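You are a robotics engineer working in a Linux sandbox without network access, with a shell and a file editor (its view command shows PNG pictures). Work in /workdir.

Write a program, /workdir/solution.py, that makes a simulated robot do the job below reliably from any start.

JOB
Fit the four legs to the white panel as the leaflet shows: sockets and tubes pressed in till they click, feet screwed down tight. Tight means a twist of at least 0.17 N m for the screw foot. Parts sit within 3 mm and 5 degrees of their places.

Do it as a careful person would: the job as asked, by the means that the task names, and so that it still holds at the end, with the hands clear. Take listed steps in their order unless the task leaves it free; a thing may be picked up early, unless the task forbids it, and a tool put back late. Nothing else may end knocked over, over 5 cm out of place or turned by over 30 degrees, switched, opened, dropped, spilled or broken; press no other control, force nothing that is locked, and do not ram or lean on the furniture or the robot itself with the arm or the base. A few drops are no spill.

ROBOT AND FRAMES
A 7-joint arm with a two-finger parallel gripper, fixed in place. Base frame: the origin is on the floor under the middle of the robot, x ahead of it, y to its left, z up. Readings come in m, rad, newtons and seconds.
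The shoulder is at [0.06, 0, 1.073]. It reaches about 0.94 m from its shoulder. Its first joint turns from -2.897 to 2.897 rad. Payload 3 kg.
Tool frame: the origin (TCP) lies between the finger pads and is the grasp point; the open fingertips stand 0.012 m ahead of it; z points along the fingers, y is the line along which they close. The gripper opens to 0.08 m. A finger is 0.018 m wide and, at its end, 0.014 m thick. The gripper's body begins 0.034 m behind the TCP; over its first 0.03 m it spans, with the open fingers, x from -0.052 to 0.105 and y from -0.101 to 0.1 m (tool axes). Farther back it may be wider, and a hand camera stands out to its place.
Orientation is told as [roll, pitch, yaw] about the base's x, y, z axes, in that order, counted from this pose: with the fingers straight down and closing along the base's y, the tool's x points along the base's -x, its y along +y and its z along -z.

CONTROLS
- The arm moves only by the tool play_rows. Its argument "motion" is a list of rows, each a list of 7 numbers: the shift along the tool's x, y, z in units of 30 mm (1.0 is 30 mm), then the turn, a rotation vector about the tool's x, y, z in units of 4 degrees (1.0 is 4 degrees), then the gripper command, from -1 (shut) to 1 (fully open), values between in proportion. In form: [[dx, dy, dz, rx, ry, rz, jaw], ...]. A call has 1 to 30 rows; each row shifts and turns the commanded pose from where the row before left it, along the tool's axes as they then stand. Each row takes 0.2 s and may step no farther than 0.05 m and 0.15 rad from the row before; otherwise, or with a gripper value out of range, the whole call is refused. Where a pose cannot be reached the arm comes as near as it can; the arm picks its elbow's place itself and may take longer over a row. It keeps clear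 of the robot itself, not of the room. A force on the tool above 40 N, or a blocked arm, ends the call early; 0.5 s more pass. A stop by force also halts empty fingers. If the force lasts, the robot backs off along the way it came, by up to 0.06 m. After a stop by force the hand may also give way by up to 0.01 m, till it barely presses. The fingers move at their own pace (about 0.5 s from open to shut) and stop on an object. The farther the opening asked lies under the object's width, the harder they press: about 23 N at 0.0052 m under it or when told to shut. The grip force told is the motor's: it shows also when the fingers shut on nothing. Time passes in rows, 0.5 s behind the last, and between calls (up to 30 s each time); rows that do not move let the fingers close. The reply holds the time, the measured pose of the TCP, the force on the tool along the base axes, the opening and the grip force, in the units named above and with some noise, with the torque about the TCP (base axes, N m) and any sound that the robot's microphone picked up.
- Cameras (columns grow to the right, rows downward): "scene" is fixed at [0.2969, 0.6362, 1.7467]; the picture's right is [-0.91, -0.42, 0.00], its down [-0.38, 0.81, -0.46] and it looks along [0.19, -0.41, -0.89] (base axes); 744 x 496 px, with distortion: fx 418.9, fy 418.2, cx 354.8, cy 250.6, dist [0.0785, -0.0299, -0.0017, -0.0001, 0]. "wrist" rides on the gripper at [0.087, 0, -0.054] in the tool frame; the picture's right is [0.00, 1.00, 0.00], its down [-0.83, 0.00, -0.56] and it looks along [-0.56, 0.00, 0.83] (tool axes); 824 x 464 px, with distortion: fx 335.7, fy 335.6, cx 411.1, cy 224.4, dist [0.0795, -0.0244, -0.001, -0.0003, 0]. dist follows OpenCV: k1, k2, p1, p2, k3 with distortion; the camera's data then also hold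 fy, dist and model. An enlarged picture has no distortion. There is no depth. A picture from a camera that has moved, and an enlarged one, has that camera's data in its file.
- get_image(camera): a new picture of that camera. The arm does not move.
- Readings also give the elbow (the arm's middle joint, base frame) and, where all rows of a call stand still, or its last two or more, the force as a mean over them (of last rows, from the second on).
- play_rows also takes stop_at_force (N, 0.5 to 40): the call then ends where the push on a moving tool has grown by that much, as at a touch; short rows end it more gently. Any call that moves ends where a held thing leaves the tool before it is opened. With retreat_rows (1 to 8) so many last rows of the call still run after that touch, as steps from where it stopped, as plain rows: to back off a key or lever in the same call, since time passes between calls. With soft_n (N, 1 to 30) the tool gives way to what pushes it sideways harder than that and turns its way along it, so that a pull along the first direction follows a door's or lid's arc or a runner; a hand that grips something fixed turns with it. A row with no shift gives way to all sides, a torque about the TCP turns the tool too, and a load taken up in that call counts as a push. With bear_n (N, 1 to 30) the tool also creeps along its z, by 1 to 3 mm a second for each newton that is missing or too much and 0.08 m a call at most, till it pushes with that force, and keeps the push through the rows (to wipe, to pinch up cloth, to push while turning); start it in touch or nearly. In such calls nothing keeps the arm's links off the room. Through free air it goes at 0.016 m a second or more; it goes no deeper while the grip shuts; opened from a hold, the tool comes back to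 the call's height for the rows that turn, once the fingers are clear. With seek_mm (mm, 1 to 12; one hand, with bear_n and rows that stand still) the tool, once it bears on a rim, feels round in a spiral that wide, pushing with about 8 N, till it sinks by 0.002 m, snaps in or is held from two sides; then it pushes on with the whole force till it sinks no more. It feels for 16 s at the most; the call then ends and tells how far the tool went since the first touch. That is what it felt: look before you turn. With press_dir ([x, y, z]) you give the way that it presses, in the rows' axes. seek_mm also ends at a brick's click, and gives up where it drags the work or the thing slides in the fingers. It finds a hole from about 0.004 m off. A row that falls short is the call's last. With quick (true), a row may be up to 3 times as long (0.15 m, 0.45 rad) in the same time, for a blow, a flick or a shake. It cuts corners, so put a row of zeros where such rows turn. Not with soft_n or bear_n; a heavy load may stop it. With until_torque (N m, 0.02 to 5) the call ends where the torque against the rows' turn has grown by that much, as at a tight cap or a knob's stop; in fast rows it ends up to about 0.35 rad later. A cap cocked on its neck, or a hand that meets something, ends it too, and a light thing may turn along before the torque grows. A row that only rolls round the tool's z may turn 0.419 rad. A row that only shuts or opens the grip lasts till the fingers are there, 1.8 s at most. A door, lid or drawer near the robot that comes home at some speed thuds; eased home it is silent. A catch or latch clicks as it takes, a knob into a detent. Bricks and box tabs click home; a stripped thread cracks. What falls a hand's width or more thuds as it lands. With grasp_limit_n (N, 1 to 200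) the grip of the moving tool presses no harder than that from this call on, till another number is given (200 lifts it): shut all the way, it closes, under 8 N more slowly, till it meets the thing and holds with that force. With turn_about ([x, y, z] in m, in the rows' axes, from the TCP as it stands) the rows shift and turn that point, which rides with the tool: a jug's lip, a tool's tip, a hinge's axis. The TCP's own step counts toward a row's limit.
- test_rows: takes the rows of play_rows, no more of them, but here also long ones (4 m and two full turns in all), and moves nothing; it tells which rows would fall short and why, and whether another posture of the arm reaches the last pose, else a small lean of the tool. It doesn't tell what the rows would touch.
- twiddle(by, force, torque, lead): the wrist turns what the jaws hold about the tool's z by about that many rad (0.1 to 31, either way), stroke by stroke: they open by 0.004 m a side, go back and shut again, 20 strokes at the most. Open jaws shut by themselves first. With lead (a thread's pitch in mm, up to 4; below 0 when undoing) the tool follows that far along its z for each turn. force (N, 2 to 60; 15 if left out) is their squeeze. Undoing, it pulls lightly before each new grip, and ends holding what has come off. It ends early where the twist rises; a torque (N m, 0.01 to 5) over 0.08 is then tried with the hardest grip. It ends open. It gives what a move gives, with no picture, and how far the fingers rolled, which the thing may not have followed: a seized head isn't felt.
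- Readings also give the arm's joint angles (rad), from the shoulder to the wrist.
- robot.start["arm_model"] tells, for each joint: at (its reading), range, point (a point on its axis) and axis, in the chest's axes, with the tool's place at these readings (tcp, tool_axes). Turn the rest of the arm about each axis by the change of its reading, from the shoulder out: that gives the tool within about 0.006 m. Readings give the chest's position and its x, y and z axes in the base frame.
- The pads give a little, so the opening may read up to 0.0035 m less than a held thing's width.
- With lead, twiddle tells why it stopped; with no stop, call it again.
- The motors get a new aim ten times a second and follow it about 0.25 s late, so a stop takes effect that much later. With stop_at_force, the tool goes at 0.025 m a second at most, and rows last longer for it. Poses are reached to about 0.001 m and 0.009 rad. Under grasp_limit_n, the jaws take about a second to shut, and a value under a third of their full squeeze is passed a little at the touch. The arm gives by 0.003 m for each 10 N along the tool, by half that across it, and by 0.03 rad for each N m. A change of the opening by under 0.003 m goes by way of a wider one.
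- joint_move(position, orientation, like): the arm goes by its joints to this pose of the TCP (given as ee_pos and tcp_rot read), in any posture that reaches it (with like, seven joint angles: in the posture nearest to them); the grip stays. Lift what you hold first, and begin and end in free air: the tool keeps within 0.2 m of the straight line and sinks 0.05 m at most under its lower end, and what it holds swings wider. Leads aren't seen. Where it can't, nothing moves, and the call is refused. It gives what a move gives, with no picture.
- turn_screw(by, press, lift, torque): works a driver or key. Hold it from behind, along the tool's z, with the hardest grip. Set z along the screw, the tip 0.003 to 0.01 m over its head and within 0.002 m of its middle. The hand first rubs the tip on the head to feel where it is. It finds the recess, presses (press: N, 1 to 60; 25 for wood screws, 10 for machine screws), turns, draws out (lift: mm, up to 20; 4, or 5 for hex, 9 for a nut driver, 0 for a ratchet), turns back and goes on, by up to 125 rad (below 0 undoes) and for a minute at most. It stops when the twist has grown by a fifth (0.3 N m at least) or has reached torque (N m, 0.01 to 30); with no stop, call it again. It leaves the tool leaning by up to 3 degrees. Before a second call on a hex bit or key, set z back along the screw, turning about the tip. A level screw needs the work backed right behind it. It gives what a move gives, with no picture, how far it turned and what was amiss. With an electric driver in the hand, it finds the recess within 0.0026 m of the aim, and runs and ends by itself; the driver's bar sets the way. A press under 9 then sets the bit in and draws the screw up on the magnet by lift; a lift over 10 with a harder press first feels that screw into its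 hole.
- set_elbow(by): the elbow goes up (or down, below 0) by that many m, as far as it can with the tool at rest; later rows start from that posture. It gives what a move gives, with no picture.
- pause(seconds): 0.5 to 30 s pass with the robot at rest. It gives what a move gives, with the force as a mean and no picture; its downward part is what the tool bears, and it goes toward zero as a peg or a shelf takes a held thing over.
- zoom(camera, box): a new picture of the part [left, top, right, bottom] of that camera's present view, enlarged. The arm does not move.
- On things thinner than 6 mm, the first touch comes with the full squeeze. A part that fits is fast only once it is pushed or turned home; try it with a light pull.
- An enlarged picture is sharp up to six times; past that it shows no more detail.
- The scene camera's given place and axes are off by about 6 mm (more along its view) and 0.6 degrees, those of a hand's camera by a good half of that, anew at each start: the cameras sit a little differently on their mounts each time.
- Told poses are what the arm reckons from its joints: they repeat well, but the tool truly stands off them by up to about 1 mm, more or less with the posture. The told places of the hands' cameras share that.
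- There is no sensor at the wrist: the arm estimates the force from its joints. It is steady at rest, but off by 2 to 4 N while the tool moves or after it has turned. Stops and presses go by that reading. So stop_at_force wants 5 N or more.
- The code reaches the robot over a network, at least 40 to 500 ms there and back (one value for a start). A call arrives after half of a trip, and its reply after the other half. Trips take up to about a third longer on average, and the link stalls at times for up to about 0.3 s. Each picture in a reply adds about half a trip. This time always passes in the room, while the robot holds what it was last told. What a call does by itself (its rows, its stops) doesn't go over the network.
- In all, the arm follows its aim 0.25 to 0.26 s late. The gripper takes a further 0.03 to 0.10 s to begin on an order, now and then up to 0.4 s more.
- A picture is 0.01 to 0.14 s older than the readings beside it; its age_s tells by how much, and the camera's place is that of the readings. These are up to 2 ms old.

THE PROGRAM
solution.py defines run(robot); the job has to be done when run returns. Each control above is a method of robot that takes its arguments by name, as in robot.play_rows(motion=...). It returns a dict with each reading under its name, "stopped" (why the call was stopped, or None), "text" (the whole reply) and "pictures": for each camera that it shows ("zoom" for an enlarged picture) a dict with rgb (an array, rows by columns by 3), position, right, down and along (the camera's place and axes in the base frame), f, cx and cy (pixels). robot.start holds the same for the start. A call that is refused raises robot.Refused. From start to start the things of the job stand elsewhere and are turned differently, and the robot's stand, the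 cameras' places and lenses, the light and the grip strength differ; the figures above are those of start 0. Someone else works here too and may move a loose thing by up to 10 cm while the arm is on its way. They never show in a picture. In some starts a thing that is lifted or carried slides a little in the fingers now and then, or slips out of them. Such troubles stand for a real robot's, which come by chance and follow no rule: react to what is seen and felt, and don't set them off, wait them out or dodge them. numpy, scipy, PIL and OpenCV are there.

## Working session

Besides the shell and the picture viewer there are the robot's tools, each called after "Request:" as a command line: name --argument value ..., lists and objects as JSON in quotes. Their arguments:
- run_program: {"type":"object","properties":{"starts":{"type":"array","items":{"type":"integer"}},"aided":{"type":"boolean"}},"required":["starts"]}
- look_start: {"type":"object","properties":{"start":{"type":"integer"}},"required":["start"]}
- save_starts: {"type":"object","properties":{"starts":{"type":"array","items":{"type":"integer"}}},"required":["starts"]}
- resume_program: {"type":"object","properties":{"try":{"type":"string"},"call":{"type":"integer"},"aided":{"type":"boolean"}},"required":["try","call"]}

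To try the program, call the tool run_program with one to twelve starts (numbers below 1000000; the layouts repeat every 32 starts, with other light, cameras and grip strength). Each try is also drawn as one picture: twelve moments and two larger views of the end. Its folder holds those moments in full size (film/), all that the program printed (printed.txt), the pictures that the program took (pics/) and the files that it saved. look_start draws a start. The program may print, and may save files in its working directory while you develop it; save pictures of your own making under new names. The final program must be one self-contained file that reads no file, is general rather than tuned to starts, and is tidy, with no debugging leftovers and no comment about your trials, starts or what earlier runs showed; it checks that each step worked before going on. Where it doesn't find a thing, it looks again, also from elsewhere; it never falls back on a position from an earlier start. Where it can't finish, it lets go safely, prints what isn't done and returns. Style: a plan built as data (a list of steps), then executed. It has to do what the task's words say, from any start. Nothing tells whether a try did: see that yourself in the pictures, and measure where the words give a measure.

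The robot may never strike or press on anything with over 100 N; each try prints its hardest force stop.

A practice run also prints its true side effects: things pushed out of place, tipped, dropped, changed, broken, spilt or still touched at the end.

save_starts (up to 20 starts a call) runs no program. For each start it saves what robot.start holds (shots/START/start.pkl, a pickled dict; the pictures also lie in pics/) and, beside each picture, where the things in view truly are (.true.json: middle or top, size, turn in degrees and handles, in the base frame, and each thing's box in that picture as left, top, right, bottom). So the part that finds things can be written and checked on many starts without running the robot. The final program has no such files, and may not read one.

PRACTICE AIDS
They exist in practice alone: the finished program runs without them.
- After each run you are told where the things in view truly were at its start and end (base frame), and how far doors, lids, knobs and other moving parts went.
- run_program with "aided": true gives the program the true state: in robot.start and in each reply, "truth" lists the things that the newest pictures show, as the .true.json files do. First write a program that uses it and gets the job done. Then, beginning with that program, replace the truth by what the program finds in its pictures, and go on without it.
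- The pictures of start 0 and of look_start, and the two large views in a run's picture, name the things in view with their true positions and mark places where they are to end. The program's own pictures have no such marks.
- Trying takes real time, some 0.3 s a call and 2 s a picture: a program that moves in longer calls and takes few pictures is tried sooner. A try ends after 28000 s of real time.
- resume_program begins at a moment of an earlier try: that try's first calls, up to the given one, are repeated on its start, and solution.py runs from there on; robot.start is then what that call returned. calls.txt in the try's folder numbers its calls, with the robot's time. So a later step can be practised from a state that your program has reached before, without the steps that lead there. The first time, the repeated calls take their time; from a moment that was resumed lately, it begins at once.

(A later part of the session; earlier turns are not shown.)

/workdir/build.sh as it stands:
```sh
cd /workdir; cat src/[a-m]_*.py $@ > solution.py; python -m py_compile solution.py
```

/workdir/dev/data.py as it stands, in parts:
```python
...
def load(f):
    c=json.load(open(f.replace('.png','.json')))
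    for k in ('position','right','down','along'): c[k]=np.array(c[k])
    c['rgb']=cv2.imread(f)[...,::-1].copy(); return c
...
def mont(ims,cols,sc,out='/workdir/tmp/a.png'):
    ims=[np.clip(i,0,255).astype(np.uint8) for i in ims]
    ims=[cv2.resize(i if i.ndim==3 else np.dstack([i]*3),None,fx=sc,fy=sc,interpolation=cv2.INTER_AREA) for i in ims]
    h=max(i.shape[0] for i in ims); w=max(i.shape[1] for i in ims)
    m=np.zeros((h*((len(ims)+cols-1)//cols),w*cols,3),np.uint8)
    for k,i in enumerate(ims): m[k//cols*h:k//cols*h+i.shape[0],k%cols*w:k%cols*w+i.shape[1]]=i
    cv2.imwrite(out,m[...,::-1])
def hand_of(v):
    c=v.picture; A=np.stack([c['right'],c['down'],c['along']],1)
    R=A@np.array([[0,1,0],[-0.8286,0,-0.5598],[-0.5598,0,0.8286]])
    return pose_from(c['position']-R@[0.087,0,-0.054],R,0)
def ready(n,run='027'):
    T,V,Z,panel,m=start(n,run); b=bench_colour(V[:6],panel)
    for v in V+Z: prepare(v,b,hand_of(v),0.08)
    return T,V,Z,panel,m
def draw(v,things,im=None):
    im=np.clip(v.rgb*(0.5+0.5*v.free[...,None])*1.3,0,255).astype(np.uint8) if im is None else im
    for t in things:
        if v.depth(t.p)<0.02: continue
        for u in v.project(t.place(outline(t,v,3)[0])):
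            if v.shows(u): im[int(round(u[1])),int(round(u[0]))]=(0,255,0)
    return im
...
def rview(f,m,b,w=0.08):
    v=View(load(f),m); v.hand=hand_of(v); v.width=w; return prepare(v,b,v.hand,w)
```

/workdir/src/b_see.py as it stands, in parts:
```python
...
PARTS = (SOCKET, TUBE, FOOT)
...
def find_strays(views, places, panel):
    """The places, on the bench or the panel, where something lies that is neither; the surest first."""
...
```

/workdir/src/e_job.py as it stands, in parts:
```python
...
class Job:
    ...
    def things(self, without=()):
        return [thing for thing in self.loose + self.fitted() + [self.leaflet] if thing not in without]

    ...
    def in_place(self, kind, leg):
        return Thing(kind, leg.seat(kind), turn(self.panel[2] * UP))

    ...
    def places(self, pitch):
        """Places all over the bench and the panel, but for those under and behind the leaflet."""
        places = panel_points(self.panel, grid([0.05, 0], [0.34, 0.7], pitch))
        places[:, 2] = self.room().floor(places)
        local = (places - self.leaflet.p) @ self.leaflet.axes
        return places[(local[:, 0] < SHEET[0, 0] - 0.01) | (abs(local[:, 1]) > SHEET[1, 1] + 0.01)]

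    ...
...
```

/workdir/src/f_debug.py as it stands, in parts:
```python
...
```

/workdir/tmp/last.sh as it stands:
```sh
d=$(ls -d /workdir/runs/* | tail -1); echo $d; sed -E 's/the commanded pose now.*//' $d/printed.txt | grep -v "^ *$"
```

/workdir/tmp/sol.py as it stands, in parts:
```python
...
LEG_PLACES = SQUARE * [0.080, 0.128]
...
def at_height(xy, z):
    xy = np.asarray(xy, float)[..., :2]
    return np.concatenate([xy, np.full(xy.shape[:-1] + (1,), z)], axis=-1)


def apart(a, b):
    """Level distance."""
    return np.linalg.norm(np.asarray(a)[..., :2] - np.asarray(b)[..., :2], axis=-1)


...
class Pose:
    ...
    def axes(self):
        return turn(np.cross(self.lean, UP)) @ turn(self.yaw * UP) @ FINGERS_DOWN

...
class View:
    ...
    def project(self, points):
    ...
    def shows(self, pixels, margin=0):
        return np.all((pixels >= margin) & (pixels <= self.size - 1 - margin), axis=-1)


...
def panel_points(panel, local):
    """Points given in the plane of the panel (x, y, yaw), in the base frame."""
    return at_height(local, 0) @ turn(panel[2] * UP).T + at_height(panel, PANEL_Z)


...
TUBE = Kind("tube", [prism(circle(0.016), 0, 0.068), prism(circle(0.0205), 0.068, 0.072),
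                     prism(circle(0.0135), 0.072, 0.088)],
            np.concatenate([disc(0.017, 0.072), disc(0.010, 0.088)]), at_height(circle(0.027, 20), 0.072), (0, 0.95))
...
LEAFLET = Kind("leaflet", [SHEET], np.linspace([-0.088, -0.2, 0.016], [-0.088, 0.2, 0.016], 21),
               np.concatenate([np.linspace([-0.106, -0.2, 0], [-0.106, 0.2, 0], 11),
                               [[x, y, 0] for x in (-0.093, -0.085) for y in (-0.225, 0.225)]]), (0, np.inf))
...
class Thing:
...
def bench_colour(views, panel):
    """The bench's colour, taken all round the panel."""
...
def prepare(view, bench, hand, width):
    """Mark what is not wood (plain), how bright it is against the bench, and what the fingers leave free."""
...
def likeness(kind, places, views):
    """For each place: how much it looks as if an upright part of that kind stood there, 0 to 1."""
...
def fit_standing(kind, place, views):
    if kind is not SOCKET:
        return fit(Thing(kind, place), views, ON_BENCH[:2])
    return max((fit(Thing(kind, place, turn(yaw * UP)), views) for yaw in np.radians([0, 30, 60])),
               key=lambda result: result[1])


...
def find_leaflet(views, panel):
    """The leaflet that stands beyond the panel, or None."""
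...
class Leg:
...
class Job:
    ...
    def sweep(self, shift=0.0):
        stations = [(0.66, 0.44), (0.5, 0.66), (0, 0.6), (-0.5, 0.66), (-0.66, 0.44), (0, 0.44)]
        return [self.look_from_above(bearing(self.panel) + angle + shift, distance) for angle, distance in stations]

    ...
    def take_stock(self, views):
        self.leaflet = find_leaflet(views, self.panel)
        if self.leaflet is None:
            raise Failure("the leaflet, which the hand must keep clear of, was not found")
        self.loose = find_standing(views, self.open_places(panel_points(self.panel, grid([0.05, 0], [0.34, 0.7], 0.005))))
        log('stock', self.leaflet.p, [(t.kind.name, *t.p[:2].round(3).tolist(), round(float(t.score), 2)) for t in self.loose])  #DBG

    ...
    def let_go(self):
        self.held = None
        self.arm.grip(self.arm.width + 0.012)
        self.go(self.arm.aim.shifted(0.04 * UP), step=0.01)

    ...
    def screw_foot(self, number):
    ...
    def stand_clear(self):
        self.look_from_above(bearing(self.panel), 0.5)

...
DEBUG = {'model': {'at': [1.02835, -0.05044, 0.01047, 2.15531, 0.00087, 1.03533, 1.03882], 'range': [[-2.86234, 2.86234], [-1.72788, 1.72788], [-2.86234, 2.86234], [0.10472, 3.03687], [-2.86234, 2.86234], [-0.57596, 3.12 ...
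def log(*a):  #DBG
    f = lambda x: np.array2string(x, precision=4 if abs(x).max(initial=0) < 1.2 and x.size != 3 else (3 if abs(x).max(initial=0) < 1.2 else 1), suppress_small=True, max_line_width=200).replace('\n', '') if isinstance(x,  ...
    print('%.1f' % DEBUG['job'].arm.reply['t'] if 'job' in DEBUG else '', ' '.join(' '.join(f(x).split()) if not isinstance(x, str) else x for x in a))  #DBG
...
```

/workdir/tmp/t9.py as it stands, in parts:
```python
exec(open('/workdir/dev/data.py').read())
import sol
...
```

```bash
        return Pose(leg.p + height * UP, bearing(leg.p) + 3.0 - by)

    def take_foot(self, leg, squeeze):
        self.go(self.on_foot(leg), spin=0.14)
        self.arm.grip(0, squeeze, rows=5)
        log('  take', (self.arm.p - leg.p) * 1000, self.arm.force, self.arm.width, np.array(self.arm.reply['joint angles']))  #DBG
        if abs(self.arm.width - GRIPS[FOOT][0][1]) > 0.004:
            raise Failure("the fingers did not close on the foot")

    def run_down(self, leg):
        """One stroke with a light grip."""
        self.take_foot(leg, 4)
        try:
            self.go(self.on_foot(leg, STROKE), **DEBUG.get('soft', {}))
        finally:
            leg.turned += self.on_foot(leg).yaw - self.arm.aim.yaw
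        log('  stroke', leg.turned, (self.arm.p - leg.p) * 1000, self.arm.force, self.arm.reply['moment'][2], self.clicks())  #DBG
        self.arm.grip(0.064)

    def tighten(self, leg):
        """One stroke in small steps, till the foot stops; tells whether it took well over the twist asked for."""
        self.take_foot(leg, 14)
        twists = [0.0]
        for by in np.arange(0.06, STROKE, 0.06):
            self.go(self.on_foot(leg, by), spin=0.03, **DEBUG.get('soft', {}))
            twists.append(self.arm.reply["moment"][2])
            if min(twists[-2:]) > TIGHT or twists[-1] > 2 * TIGHT:
                break
        leg.turned += by
        self.arm.grip(0.064)
        log('  tighten', leg.turned, twists[-16:], self.arm.reply["moment"][2], self.clicks())  #DBG
        return twists[-1] > TIGHT and twists[-1] - self.arm.reply["moment"][2] > 0.2

    def screw_foot(self, number):
        leg = self.legs[number]
        if not leg.tight:
            self.arm.opening = 0.064
            self.travel(self.on_foot(leg).shifted(0.05 * UP))
            if self.feel(self.on_foot(leg), 8):
                raise Failure("the hand met something on its way down to the foot")
            while leg.lead_left(STROKE) > 0:
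                self.run_down(leg)
            leg.tight = self.tighten(leg) or self.tighten(leg)
            leg.parts[FOOT] = self.in_place(FOOT, leg)
            self.let_go()
        if not leg.tight:
            raise Failure("the foot did not come tight")
        self.secure(leg)

    # -------------------------------------------------------------- ending

    def check_legs(self):
        """See that all four feet stand at their places, and leave the hand clear of the work."""
        self.stand_clear()
        views = self.sweep()
        for number, leg in enumerate(self.legs, 1):
            foot = leg.parts[FOOT]
            others = self.things(leg.parts.values())
            seen, support = fit(foot, [prepare(view, self.bench, others) for view in views], ANY_WAY[:3])
            log('  foot', (seen.p - foot.p) * 1000, support)  #DBG

    def recover(self, attempt):
        """Make ready for another attempt: a part that will not go in is put down, and the bench is looked over."""
        if self.leaflet is None or (self.held and attempt % 2):
            return
        if self.held:
            self.set_down()
        else:
            self.let_go()
        self.look_again()

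    def give_up(self):
        """Leave the hand empty and clear of the work."""
        if self.leaflet is not None:
            if self.held:
                self.set_down()
            self.let_go()
            self.stand_clear()


PLAN = ([("find the panel and the parts", Job.survey)]
        + [(f"press in socket {k + 1}", Job.fit_socket, k) for k in (1, 2, 0, 3)]
        + [(f"press in tube {k + 1}", Job.fit_tube, k) for k in (0, 3, 1, 2)]
        + [(f"put on foot {k + 1}", Job.put_foot, k) for k in (0, 3, 1, 2)]
        + [(f"screw down foot {k + 1}", Job.screw_foot, k) for k in (2, 1, 0, 3)]
        + [("check the legs", Job.check_legs)])


def carry_out(job, name, action, *arguments):
    """Do one step of the plan, if need be several times; tells whether it worked."""
    for attempt in range(ATTEMPTS):
        try:
            log('==', name)  #DBG
            if attempt:
                job.recover(attempt)
            action(job, *arguments)
            return True
        except (Failure, job.robot.Refused) as trouble:
            print(f"{name}: {trouble}")
            log_truth(job)  #DBG
    return False


def run(robot):
    job = Job(robot)
    DEBUG['job'] = job  #DBG
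    for done, step in enumerate(PLAN):
        if not carry_out(job, *step):
            carry_out(job, "let go", Job.give_up)
            print("Not done:", "; ".join(name for name, *_ in PLAN[done:]))
            break
    else:
        print("All four legs are fitted.")
    log_end(job)  #DBG
E
cat >> src/f_debug.py <<'E'
def log_end(job):  #DBG
    import pickle; pickle.dump(DEBUG.get('looks'), open('looks.pkl', 'wb'))  #DBG
    log('SOUNDS', ' '.join(job.arm.sounds)); print(' ' * 3000)  #DBG
E
bash build.sh; cat tmp/t3.py tmp/t4.py tmp/far.py | head -90; grep -n "screw down foot 3" runs/068_start35/printed.txt; sed -n 268,282p runs/068_start35/calls.txt; tail -45 runs/068_start35/printed.txt | cut -c1-200
```

```text
import sys; sys.path.insert(0,'dev')
from data import *
class Fake:
    start=pickle.load(open('shots/0/start.pkl','rb'))
for n in range(12):
    T,V,Z,panel,m=ready(n); t=time.time()
    j=Job(Fake); j.panel=panel
    import sol; sol.log=lambda *a:None
    j.take_stock(V[:6]); L=[t for t in T if t['name']=='leaflet'][0]
    print(n,len(j.loose),'%.1fs'%(time.time()-t),((j.leaflet.p-L['centre'])[:2]*1000).round(),round(np.degrees(j.leaflet.yaw)-90-L['yaw']),'min %.2f'%min(p.score for p in j.loose),end=' ')
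    t=time.time()
    for p in j.loose:
        w=j.grasps(p)
        if not w: print('NONE',p.kind.name,p.p,end='')
        else:
            c,pose,_=min(w,key=lambda w:w[0])
            if c>0.4: print('| %s c%.1f t%.2f s%.3f g%.0f'%(p.kind.name,c,np.linalg.norm(pose.lean),stretch(pose),1000*j.room([p]).gap(pose,_)),end='')
    print(' %.1fs'%(time.time()-t))
import sys,pickle; sys.path.insert(0,'/workdir')
import numpy; numpy.set_printoptions(suppress=True)
from solution import *
D=pickle.load(open('runs/056_start1/zooms.pkl','rb'))
mount=np.array([-0.0004, 0.0017, -0.0047, -0.0033, -0.0018, 0.0014])
c=np.array([0.6759,0.1782,0.876]); ims=[]
for posture,r,pic,z,box in D:
    v=View(z,mount); yaw=r['tcp_rot'][2]
    th=yaw+np.radians(np.arange(-110,110.1,0.5)); rad=np.arange(0.020,0.028,0.00005)
    pts=c+rad[None,:,None]*np.stack([np.cos(th),np.sin(th),0*th],1)[:,None]
    im=sample(cv2.GaussianBlur(v.rgb,(0,0),1),v.project(pts))
    g=np.linalg.norm(im[:,4:]-im[:,:-4],axis=2); e=rad[2:-2][g.argmax(1)]
    k=abs(th-yaw)<np.radians(100)
    A=np.stack([np.ones_like(th),np.cos(th-yaw),np.sin(th-yaw),np.cos(16*th),np.sin(16*th),np.cos(32*th),np.sin(32*th)],1)
    s=least_squares(lambda x:(A@x-e*1e3)[k],[24,0,0,0,0,0,0],loss='cauchy',f_scale=0.1)
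    print(posture,round(yaw,2),s.x.round(2),np.median(abs(s.fun)).round(3))
    im=im.transpose(1,0,2).copy(); im[g.argmax(1)+2,np.arange(len(th))]=[255,0,0]; ims.append(im)
cv2.imwrite('tmp/a.png',np.vstack([np.hstack(ims[:4]),np.hstack(ims[4:])])[...,::-1])
import json, numpy as np
for i in range(32):
    t=json.load(open(f'shots/{i}/pics/000_scene.true.json'))['things']
    print(i,[(x['name'][-4:],round(float(np.hypot(x['centre'][0]-0.06,x['centre'][1])),3)) for x in t if x['name'] in('leg socket','leg tube','screw foot') and np.hypot(x['centre'][0]-0.06,x['centre'][1])>0.76])
112:430.0 == screw down foot 3
268 431.9 s play_rows
269 433.0 s joint_move
270 434.0 s play_rows
271 438.5 s joint_move
272 442.0 s play_rows
273 443.0 s joint_move
274 444.0 s play_rows
275 445.1 s play_rows
276 446.1 s joint_move
277 448.3 s play_rows
278 449.2 s joint_move
279 449.4 s zoom
280 452.1 s joint_move
281 452.3 s zoom
282 455.0 s joint_move
781.8   sounds ['snap'] 2
781.8 == screw down foot 1
802.3   rim 0.09303 0.4449 0.916 gap 0.05701
805.2   rim 0.3809 0.2249 0.7034 gap 0.05474
808.0   rim 0.6463 0.0494 0.8976 gap 0.05088
810.9   rim -0.1589 0.1025 0.7612 gap 0.09392
810.9   centre [0.199 0.061 0.23 ]
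813.1   lined up 0 [-0.153 0.031 -0.1 ] 1.142 0.6777
821.6   stroke 4.6 [ 0.3 0.4 109.9] 1.14 0.26 ['pop'] None
829.8   lined up 0 [-0.053 -0.169 -0.004] 1.142 0.6777
838.5   stroke 9.2 [ -0.5 -0.1 108.3] 1.14 0.17 ['pop'] None
846.6   lined up 0 [ 0.047 0.031 -0.207] 1.141 0.6777
855.3   stroke 13.8 [ -0.3 0.1 106.4] 1.139 0.08 ['pop'] None
863.6   lined up 0 [-0.053 -0.069 0.289] 1.141 0.6777
873.0   stroke 18.4 [ -0.6 0.1 103.5] 1.139 0.31 ['pop'] None
882.0   lined up 1 [-0.153 -0.169 -0.315] 1.139 0.6777
897.7   tighten 19.2 [0.03, 0.01, 0.15, 0.21, 0.32, 0.2, 0.28, 0.36, 0.21, 0.55] -0.08 ['pop']
899.2   sounds ['pop'] 1
927.2   press 6 [ 0.747 0.031 -0.3 ] [-2.5 -1.6 10.8] []
928.9 corner 3 0.004427
947.5   press 3 [ 0.058 0.545 -0.375] [-2.4 0.8 4.3] ['snap']
950.8   sounds ['snap'] 2
950.8 == screw down foot 4
970.4   rim -0.2431 0.1321 0.8793 gap 0.05074
973.2   rim 0.1832 0.422 0.9186 gap 0.09604
976.1   rim 0.6053 0.4101 0.9055 gap 0.04975
979.0   rim 0.5498 -0.04398 0.7717 gap 0.06056
979.0   centre [-0.165 0.282 0.162]
986.3   lined up 6 [0.015 0.302 0.1 ] 1.153 0.5215
995.0   stroke 4.6 [ -0.1 0. 110.8] 1.153 0.31 ['pop'] None
1008.5   lined up 6 [ 0.015 0.302 -0.204] 1.153 0.5215
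1017.0   stroke 9.2 [ -0.2 0.2 108.7] 1.154 0.16 ['pop'] None
1034.9   lined up 11 [0.215 0.502 0.093] 1.152 0.5215
1043.6   stroke 13.8 [ -0.1 -0.2 106.2] 1.154 0.44 ['pop'] None
1051.9   lined up 0 [0.215 0.102 0.189] 1.153 0.5215
1060.8   stroke 18.4 [ -0.2 -0.1 104. ] 1.155 0.16 ['pop'] None
1069.0   lined up 0 [ 0.115 0.202 -0.315] 1.154 0.5215
1079.0   tighten 18.8 [0.11, -0.05, 0.19, 0.11, 0.45] 0 ['pop']
1080.5   sounds ['pop'] 1
1106.9   press 4 [ 0.715 0.102 -0.524] [-1.9 0.2 9.4] []
1108.3 corner 3 0.004722
1124.1   press 1 [-0.099 0.113 0.125] [-1.18 0.52 0.8 ] ['snap']
1127.4   sounds ['snap'] 2
1127.4 == take the hand away
                                                                                                                                                                                                        
```

```bash
cd /workdir && sed -n 265,268p runs/068_start35/calls.txt; python - <<'E'
s=open('dev/data.py').read()
s=s.replace("    for v in V+Z: prepare(v,b,hand_of(v),0.08)\n","    for v in V+Z: v.hand=hand_of(v); v.width=0.08; v.bench=b; prepare(v,b)\n").replace("return prepare(v,b,v.hand,w)","return prepare(v,b)")
open('dev/data.py','w').write(s)
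E
cat > src/x_exp.py <<'E'
def setup(robot, mount, panel, leaflet, upto=3, bench=None):
    job = Job(robot); DEBUG['job'] = job
    job.mount = np.array(mount); job.panel = np.array(panel); job.leaflet = Thing(LEAFLET, at_height(leaflet, 0.74))
    job.legs = [Leg(p) for p in panel_points(job.panel, LEG_PLACES)]
    job.bench = bench
    for l in job.legs:
        job.arm.sounds += ['snap'] * min(upto, 2)
        for k in PARTS[:upto]: l.parts[k] = job.in_place(k, l)
    return job, job.arm
E
cat > tmp/e.py <<'E'
def run(robot):
    job, arm = setup(robot, [0.0001, 0.0034, -0.0091, 0.0055, -0.0042, 0.0038], [0.6453, 0.0005, 0], [0.971, 0.107])
    for n, soft in ((2, {}), (1, dict(soft_n=30)), (0, {}), (3, dict(soft_n=30))):
        DEBUG['soft'] = soft; log('==', n, soft)
        try: job.screw_foot(n)
        except Failure as e: print(e); job.let_go()
    job.stand_clear(); job.bench = bench_colour(job.sweep(), job.panel); job.check_legs()
    log_end(job)
E
bash build.sh src/x_exp.py tmp/e.py
cat > tmp/t3.py <<'E'
exec(open('/workdir/dev/data.py').read())
import sol; sol.log=lambda *a:None
class Fake:
    start=pickle.load(open('shots/0/start.pkl','rb'))
for n in range(12):
    T,V,Z,panel,m=ready(n); t=time.time()
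    j=Job(Fake); j.panel=panel; j.bench=V[0].bench; j.legs=[Leg(p) for p in panel_points(panel,LEG_PLACES)]
    j.inspect=lambda p:print('INSPECT',p)
    j.take_stock(V[:6],False)
    err=[min(apart(p.p,t['centre']) for t in T if p.kind.name in t['name']) for p in j.loose]
    print(n,len(j.loose),len(j.bare),'%.1fs'%(time.time()-t),'min %.2f'%min(p.score for p in j.loose),'err %.1f'%(max(err)*1000),end=' ')
    print('strays',find_strays([prepare(v,j.bench,j.things()) for v in V[:6]],j.places(0.005),panel),end=' ')
    for k in PARTS:
        p=[p for p in j.loose if p.kind is k][-1]
        print([round(apart(s,p.p)*1000) for s in find_strays([prepare(v,j.bench,j.things([p])) for v in V[:6]],j.places(0.005),panel)],end=' ')
    print(' %.1fs'%(time.time()-t))
E
python tmp/t3.py
```

```text
265 427.3 s play_rows
266 428.6 s play_rows
267 430.0 s play_rows
268 431.9 s play_rows
0 12 76 2.7s min 0.41 err 1.8 strays [array([ 0.9043, -0.6032,  0.74  ]), array([0.8826, 0.7005, 0.74  ]), array([ 0.3058, -0.4984,  0.74  ]), array([0.3043, 0.4491, 0.74  ])] [2, 1088, 597, 860] [22, 370, 1228, 249] [2, 552, 1013, 324]  3.9s
1 12 54 2.6s min 0.51 err 1.4 strays [array([0.3507, 0.3546, 0.74  ]), array([0.3505, 0.4447, 0.74  ]), array([ 0.3541, -0.447 ,  0.74  ]), array([ 0.884 , -0.6041,  0.74  ])] [2, 205, 156, 957] [10, 688, 757, 547] [5, 876, 962, 281]  3.8s
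2 12 80 2.6s min 0.50 err 1.4 strays [array([ 0.725 , -0.5072,  0.74  ]), array([ 0.5433, -0.5057,  0.74  ]), array([ 0.8115, -0.5081,  0.74  ]), array([ 0.6318, -0.5076,  0.74  ])] [3, 1048, 1040, 1062] [10, 261, 319, 275] [2, 583, 507, 635]  3.7s
INSPECT [ 0.868  -0.1676  0.74  ]
INSPECT [0.401  0.3828 0.74  ]
INSPECT [ 0.4012 -0.2556  0.74  ]
INSPECT [ 0.4009 -0.3864  0.74  ]
3 11 65 2.8s min 0.45 err 0.9 strays [array([ 0.868 , -0.1676,  0.74  ]), array([0.401 , 0.3828, 0.74  ]), array([ 0.4012, -0.2556,  0.74  ]), array([ 0.4009, -0.3864,  0.74  ])] [1, 525, 262, 621] [17, 439, 888, 288] [4, 227, 832, 376]  4.0s
4 12 96 2.5s min 0.40 err 1.9 strays [array([0.3512, 0.39  , 0.74  ]), array([ 0.3578, -0.3643,  0.74  ]), array([0.351 , 0.4731, 0.74  ]), array([ 0.8975, -0.6018,  0.74  ])] [4, 135, 634, 212] [5, 780, 418, 852] [2, 423, 341, 505]  3.7s
5 12 52 2.4s min 0.37 err 2.1 strays [array([ 0.4496, -0.148 ,  0.74  ]), array([ 0.4484, -0.3556,  0.74  ]), array([ 0.4487, -0.2367,  0.74  ]), array([ 0.6878, -0.5561,  0.74  ])] [3, 713, 918, 801] [6, 462, 454, 447] [5, 274, 119, 193]  3.7s
6 12 65 2.8s min 0.53 err 0.9 strays [array([0.9342, 0.1193, 0.74  ]), array([0.8772, 0.1796, 0.74  ]), array([1.0262, 0.0256, 0.74  ]), array([0.9809, 0.0711, 0.74  ])] [2, 397, 427, 384] [4, 1050, 1064, 1042] [3, 1136, 1148, 1133]  4.2s
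7 12 77 3.6s min 0.42 err 1.6 strays [array([ 0.5406, -0.5071,  0.74  ]), array([ 0.7517, -0.5077,  0.74  ]), array([ 0.8373, -0.5091,  0.74  ]), array([ 0.4566, -0.5092,  0.74  ])] [4, 776, 851, 894] [23, 485, 419, 421] [4, 148, 262, 336]  5.0s
8 12 74 3.1s min 0.47 err 1.4 strays [array([0.3529, 0.4205, 0.74  ]), array([0.3532, 0.5051, 0.74  ]), array([ 0.3569, -0.3488,  0.74  ]), array([0.352 , 0.5625, 0.74  ])] [5, 146, 227, 634] [7, 899, 979, 317] [4, 730, 811, 234]  4.7s
9 12 82 3.0s min 0.55 err 1.2 strays [array([ 0.7259, -0.5561,  0.74  ]), array([0.3512, 0.3899, 0.74  ]), array([0.3509, 0.4961, 0.74  ]), array([0.3516, 0.305 , 0.74  ])] [2, 1123, 384, 349] [5, 459, 691, 771] [3, 452, 613, 719]  4.7s
10 12 69 2.7s min 0.47 err 1.8 strays [array([ 0.7354, -0.5089,  0.74  ]), array([ 0.5198, -0.508 ,  0.74  ]), array([0.3508, 0.5617, 0.74  ]), array([ 0.8221, -0.5097,  0.74  ])] [1, 851, 891, 493] [26, 61, 180, 308] [4, 219, 222, 922]  3.9s
11 12 71 2.5s min 0.40 err 2.7 strays [array([0.3528, 0.3246, 0.74  ]), array([0.3518, 0.4079, 0.74  ]), array([ 0.3539, -0.4322,  0.74  ]), array([0.3492, 0.4679, 0.74  ])] [2, 253, 335, 515] [1, 684, 754, 432] [7, 805, 874, 489]  3.7s
```

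Request:
resume_program --try "068_start35" --call 267 --aided true

```text
start 35: the program ran to its end; ended at 1069 s after 297 calls; force stops 0; side effects: none; picture: runs/075_start35/film.png
truly, at the start (base frame, m): leg socket middle [0.504, 0.302, 0.758], turned -93.0 degrees; leg tube middle [0.856, -0.165, 0.784], turned 177.0 degrees; screw foot middle [0.513, -0.318, 0.756], turned 22.0 degrees; leg socket middle [0.533, 0.472, 0.758], turned -53.0 degrees; leg tube middle [0.825, -0.255, 0.784], turned 158.0 degrees; screw foot middle [0.647, -0.391, 0.756], turned -82.0 degrees; leg socket middle [0.76, 0.264, 0.758], turned 152.0 degrees; leg tube middle [0.561, -0.401, 0.784], turned -92.0 degrees; screw foot middle [0.609, -0.28, 0.756], turned -163.0 degrees; leg socket middle [0.653, 0.312, 0.758], turned -146.0 degrees; leg tube middle [0.569, -0.489, 0.784], turned 25.0 degrees; screw foot middle [0.76, -0.367, 0.756], turned -163.0 degrees
truly, at the end (base frame, m): leg socket middle [0.725, 0.128, 0.766], turned 179.0 degrees; leg tube middle [0.725, -0.128, 0.807], turned -146.0 degrees; screw foot middle [0.725, -0.128, 0.851], turned 164.0 degrees; leg socket middle [0.565, -0.128, 0.766], turned -91.0 degrees; leg tube middle [0.565, -0.128, 0.807], turned 173.0 degrees; screw foot middle [0.565, 0.128, 0.851], turned -97.0 degrees; leg socket middle [0.565, 0.128, 0.766], turned 89.0 degrees; leg tube middle [0.565, 0.128, 0.807], turned -93.0 degrees; screw foot middle [0.725, 0.128, 0.851], turned 135.0 degrees; leg socket middle [0.725, -0.128, 0.766], turned -91.0 degrees; leg tube middle [0.725, 0.128, 0.807], turned -20.0 degrees; screw foot middle [0.565, -0.128, 0.851], turned -134.0 degrees; bottom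 panel middle [0.645, 0.0, 0.749], turned -90.0 degrees
```

```bash
cd /workdir && bash tmp/last.sh | cut -c1-190
```

```text
/workdir/runs/075_start35
430.0 == 2 {}
443.0   take [ 0.2 -0.3 113.3] [-0.4 0.3 1.3] 0.0482 [-0.3 0.2 0. 2.3 -0. 0.6 -3. ]
450.9   stroke 4.6 [ -0.1 -0.2 111. ] [ 2.7 1. 10. ] 0.34 7
463.1   take [ 0.1 -0.3 111. ] [-0.18 0.77 0.34] 0.0484 [-0.3 0.3 0. 2.3 -0. 0.6 -3. ]
471.0   stroke 9.2 [ -0.2 -0.3 108.6] [2.4 1.9 9.5] 0.25 7
483.1   take [ 0.1 0.1 108.3] [-0.8 0.2 1.2] 0.049 [-0.3 0.3 0.1 2.3 -0. 0.6 -3. ]
491.0   stroke 13.8 [ -0.3 -0.3 106. ] [2.1 2.2 6.5] 0.28 7
503.4   take [ -0.4 0.1 106.2] [ 0.62 -0.25 0.04] 0.0484 [-0.3 0.3 0.1 2.3 -0. 0.5 -3. ]
511.3   stroke 18.4 [ -0.2 -0.3 104.3] [1. 1.2 9.2] 0.21 7
523.4   take [ 0.3 0.1 104.2] [1.2 0.1 1.4] 0.047 [-0.3 0.3 0.1 2.3 -0. 0.5 -3. ]
538.8   tighten 19.18 [0.0, 0.05, -0.05, 0.04, 0.08, 0.16, 0.14, 0.27, 0.17, 0.07, 0.14, 0.22, 0.71, 0.64] 0.08 7
556.4   press 5 [ 0.7 0.2 -0.5] [-2.8 -0.1 8.2] 0
557.8 corner [np.float64(1.42), np.float64(1.47), np.float64(1.65)]
574.6   press -1 [ 0.267 -0.399 0.594] [-0.74 -0.79 0.49] 1
578.0 == 1 {'soft_n': 30}
593.8   take [ 0.1 -0.3 112.7] [-0.99 -0.94 0.59] 0.0487 [-0.2 0.6 0. 1.7 -0. 0.8 -3. ]
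601.7   stroke 4.6 [ 0. -0.2 110.5] [ 2. -0.3 1.1] -0.03 7
613.6   take [ 0.1 -0.2 111.1] [-1.7 -2.8 -5. ] 0.048 [-0.3 0.6 0.1 1.7 -0.1 0.8 -2.9]
621.7   stroke 9.2 [ 0. -0.3 108.6] [ 0.2 -1.4 3.1] 0.11 7
633.7   take [ 0. 0.8 108.6] [-1.6 -3. -4.7] 0.0479 [-0.4 0.6 0.2 1.7 -0.2 0.8 -2.9]
641.6   stroke 13.8 [ -0.2 -0.1 106.2] [-0.5 -0.4 3.8] -0.04 7
654.0   take [ -0.2 0.2 105.9] [-2.8 0.5 -4.1] 0.0486 [-0.4 0.7 0.3 1.7 -0.2 0.8 -2.9]
662.0   stroke 18.4 [ 0.1 -0.3 104. ] [0.2 0. 1. ] -0.09 7
673.6   take [ -0.1 -0.1 104.8] [-2.9 0.6 -4.7] 0.0486 [-0.5 0.7 0.3 1.7 -0.3 0.8 -2.8]
690.1   tighten 19.24 [0.0, 0.15, 0.05, 0.02, 0.16, 0.31, 0.28, 0.21, 0.35, 0.22, 0.3, 0.16, 0.16, 0.45, 0.63] 0.19 7
707.9   press 5 [ 0.8 0. -0.5] [-2.4 0.2 10.4] 0
709.3 corner [np.float64(1.42), np.float64(1.46), np.float64(1.72)]
727.3   press -1 [ 0.099 -0.567 0.994] [ 0.12 -0.6 0.57] 1
730.6 == 0 {}
747.4   take [ 0. -0.5 112.9] [-0.03 0.6 0.56] 0.0475 [ 0.2 0.6 0. 1.7 -0. 0.8 -3. ]
755.3   stroke 4.6 [ 0.4 -0.4 110.7] [2.7 1.3 6.4] 0.34 7
767.3   take [ 0.1 -0.3 110.6] [0.87 0.28 0.79] 0.0484 [ 0.2 0.6 0. 1.7 -0. 0.8 -3. ]
775.2   stroke 9.2 [ -0.2 -0.3 108.4] [2.9 0.8 8.5] 0.32 7
787.2   take [ 0. 0. 108.3] [0.4 0.42 1.12] 0.0488 [ 0.2 0.6 0. 1.7 -0. 0.8 -3. ]
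795.1   stroke 13.8 [ -0.3 -0.2 106. ] [2.6 1.2 7.4] 0.33 7
807.1   take [ 0.2 0.1 106.5] [0.55 0.93 1.08] 0.0486 [ 0.2 0.6 0. 1.7 -0. 0.8 -3. ]
815.0   stroke 18.4 [ 0. -0.5 103.9] [1.8 0.9 6.2] 0.15 7
826.7   take [ -0.4 0.1 104.4] [0.62 0.41 0.65] 0.0482 [ 0.2 0.6 0. 1.7 -0. 0.8 -3. ]
842.7   tighten 19.24 [0.0, 0.11, 0.06, -0.02, 0.06, 0.21, 0.22, 0.26, 0.21, 0.4, 0.3, 0.36, 0.33, 0.59, 0.52] 0.03 7
859.2   press 4 [ 0.2 -0.3 -0.6] [-2.1 -0.1 8.5] 0
860.7 corner [np.float64(1.42), np.float64(1.46), np.float64(1.61)]
875.7   press -1 [ 0.299 -0.433 0.994] [ 0.02 -0.85 1.03] 1
879.0 == 3 {'soft_n': 30}
891.8   take [ -0.1 -0.2 113.3] [-0.4 0.2 1.8] 0.0476 [ 0.2 0.2 0. 2.3 -0. 0.6 -3. ]
899.7   stroke 4.6 [ -0.3 -0.2 110.8] [1. 0. 4.7] 0.07 7
911.5   take [ -0.2 0.5 110.9] [-2.6 -1.7 -3.7] 0.0485 [ 0.1 0.3 0.1 2.3 -0.1 0.6 -2.9]
919.4   stroke 9.2 [ -0.1 -0.4 108.6] [ 0.2 -0.1 4.1] -0.11 7
931.5   take [ -0.2 0. 108.5] [-2.5 0.5 -3.6] 0.049 [ 0. 0.3 0.2 2.3 -0.1 0.6 -2.9]
939.5   stroke 13.8 [ -0.2 -0.4 106.2] [-1.3 0.5 3.2] 0.1 7
951.4   take [ 0.1 -0.2 106.6] [-3.7 -2.1 -3.5] 0.0484 [-0.1 0.3 0.3 2.3 -0.2 0.6 -2.9]
959.3   stroke 18.4 [ -0.2 0. 104.3] [ 1.1 -0.5 4.2] 0.08 7
971.2   take [ 0. 0. 104.] [-2.1 -0. -3.6] 0.047 [-0.1 0.3 0.4 2.3 -0.2 0.5 -2.9]
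984.5   tighten 19.06 [0.0, 0.11, 0.1, 0.18, 0.15, 0.28, 0.26, 0.25, 0.2, 0.35, 0.75, 0.51] 0.01 7
1001.9   press 5 [ 0.2 0.2 -0.4] [-0.7 0.1 9.1] 0
1003.4 corner [np.float64(1.42), np.float64(1.6), np.float64(1.6)]
1020.2   press 0 [0.099 0.167 0.494] [ 0.3 -0.5 2.5] 1
1068.4   foot [ 0.3 -0.4 -1.2] 0.6411
1068.4   foot [-0.317 -0.073 -0.758] 0.6916
1068.4   foot [-0.011 0.284 -0.482] 0.6026
1068.4   foot [ 0.177 -0.249 -0.784] 0.6667
1068.4 SOUNDS snap snap snap snap snap snap snap snap pop snap pop snap pop snap pop snap
```

```bash
cd /workdir && cat > tmp/t4.py <<'E'
exec(open('/workdir/dev/data.py').read())
import sol; sol.log=lambda *a:None
class Fake:
    start=pickle.load(open('shots/0/start.pkl','rb'))
ims=[]
for n in range(12):
    T,V,Z,panel,m=ready(n); t=time.time()
    l=find_leaflet(V[:6],panel); L=[t for t in T if t['name']=='leaflet'][0]
    print(n,((l.p-L['centre'])[:2]*1000).round(),round(np.degrees(np.arctan2(l.axes[1,0],l.axes[0,0]))-90-L['yaw']))
    if n in (3,6):
        j=Job(Fake); j.panel=panel; j.bench=V[0].bench; j.legs=[Leg(p) for p in panel_points(panel,LEG_PLACES)]
        j.inspect=lambda p:print('INSPECT',p)
        j.take_stock(V[:6],False)
        ims+=[draw(v,j.things()) for v in V[1:4]]
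        if n==3:
            for v in V: prepare(v,j.bench)
            p=np.array([0.856,-0.165,0.74]); print(likeness(TUBE,p[None],V[:6]),fit_standing(TUBE,p,[v for v in V[:6] if v.shows(v.project(p))]), [likeness(TUBE,p[None],[v]) for v in V[:6]], (p-l.p)@l.axes)
mont(ims,3,0.7)
E
python tmp/t4.py | cut -c1-200 | grep -v "^  "
```

```text
0 [3. 0.] 0
1 [ 3. -0.] 0
2 [ 5. -1.] 0
3 [ 4. -1.] 0
INSPECT [ 0.868  -0.1676  0.74  ]
INSPECT [0.401  0.3828 0.74  ]
INSPECT [ 0.4012 -0.2556  0.74  ]
INSPECT [ 0.4009 -0.3864  0.74  ]
[0.] (Thing(kind=Kind(name='tube', solids=[array([[ 0.0159,  0.0016,  0.    ],
4 [4. 1.] 0
5 [3. 1.] 0
6 [ 2. -4.] 0
7 [6. 0.] 0
8 [3. 0.] 0
9 [ 4. -1.] 0
10 [ 4. -2.] 0
11 [3. 1.] 0
```

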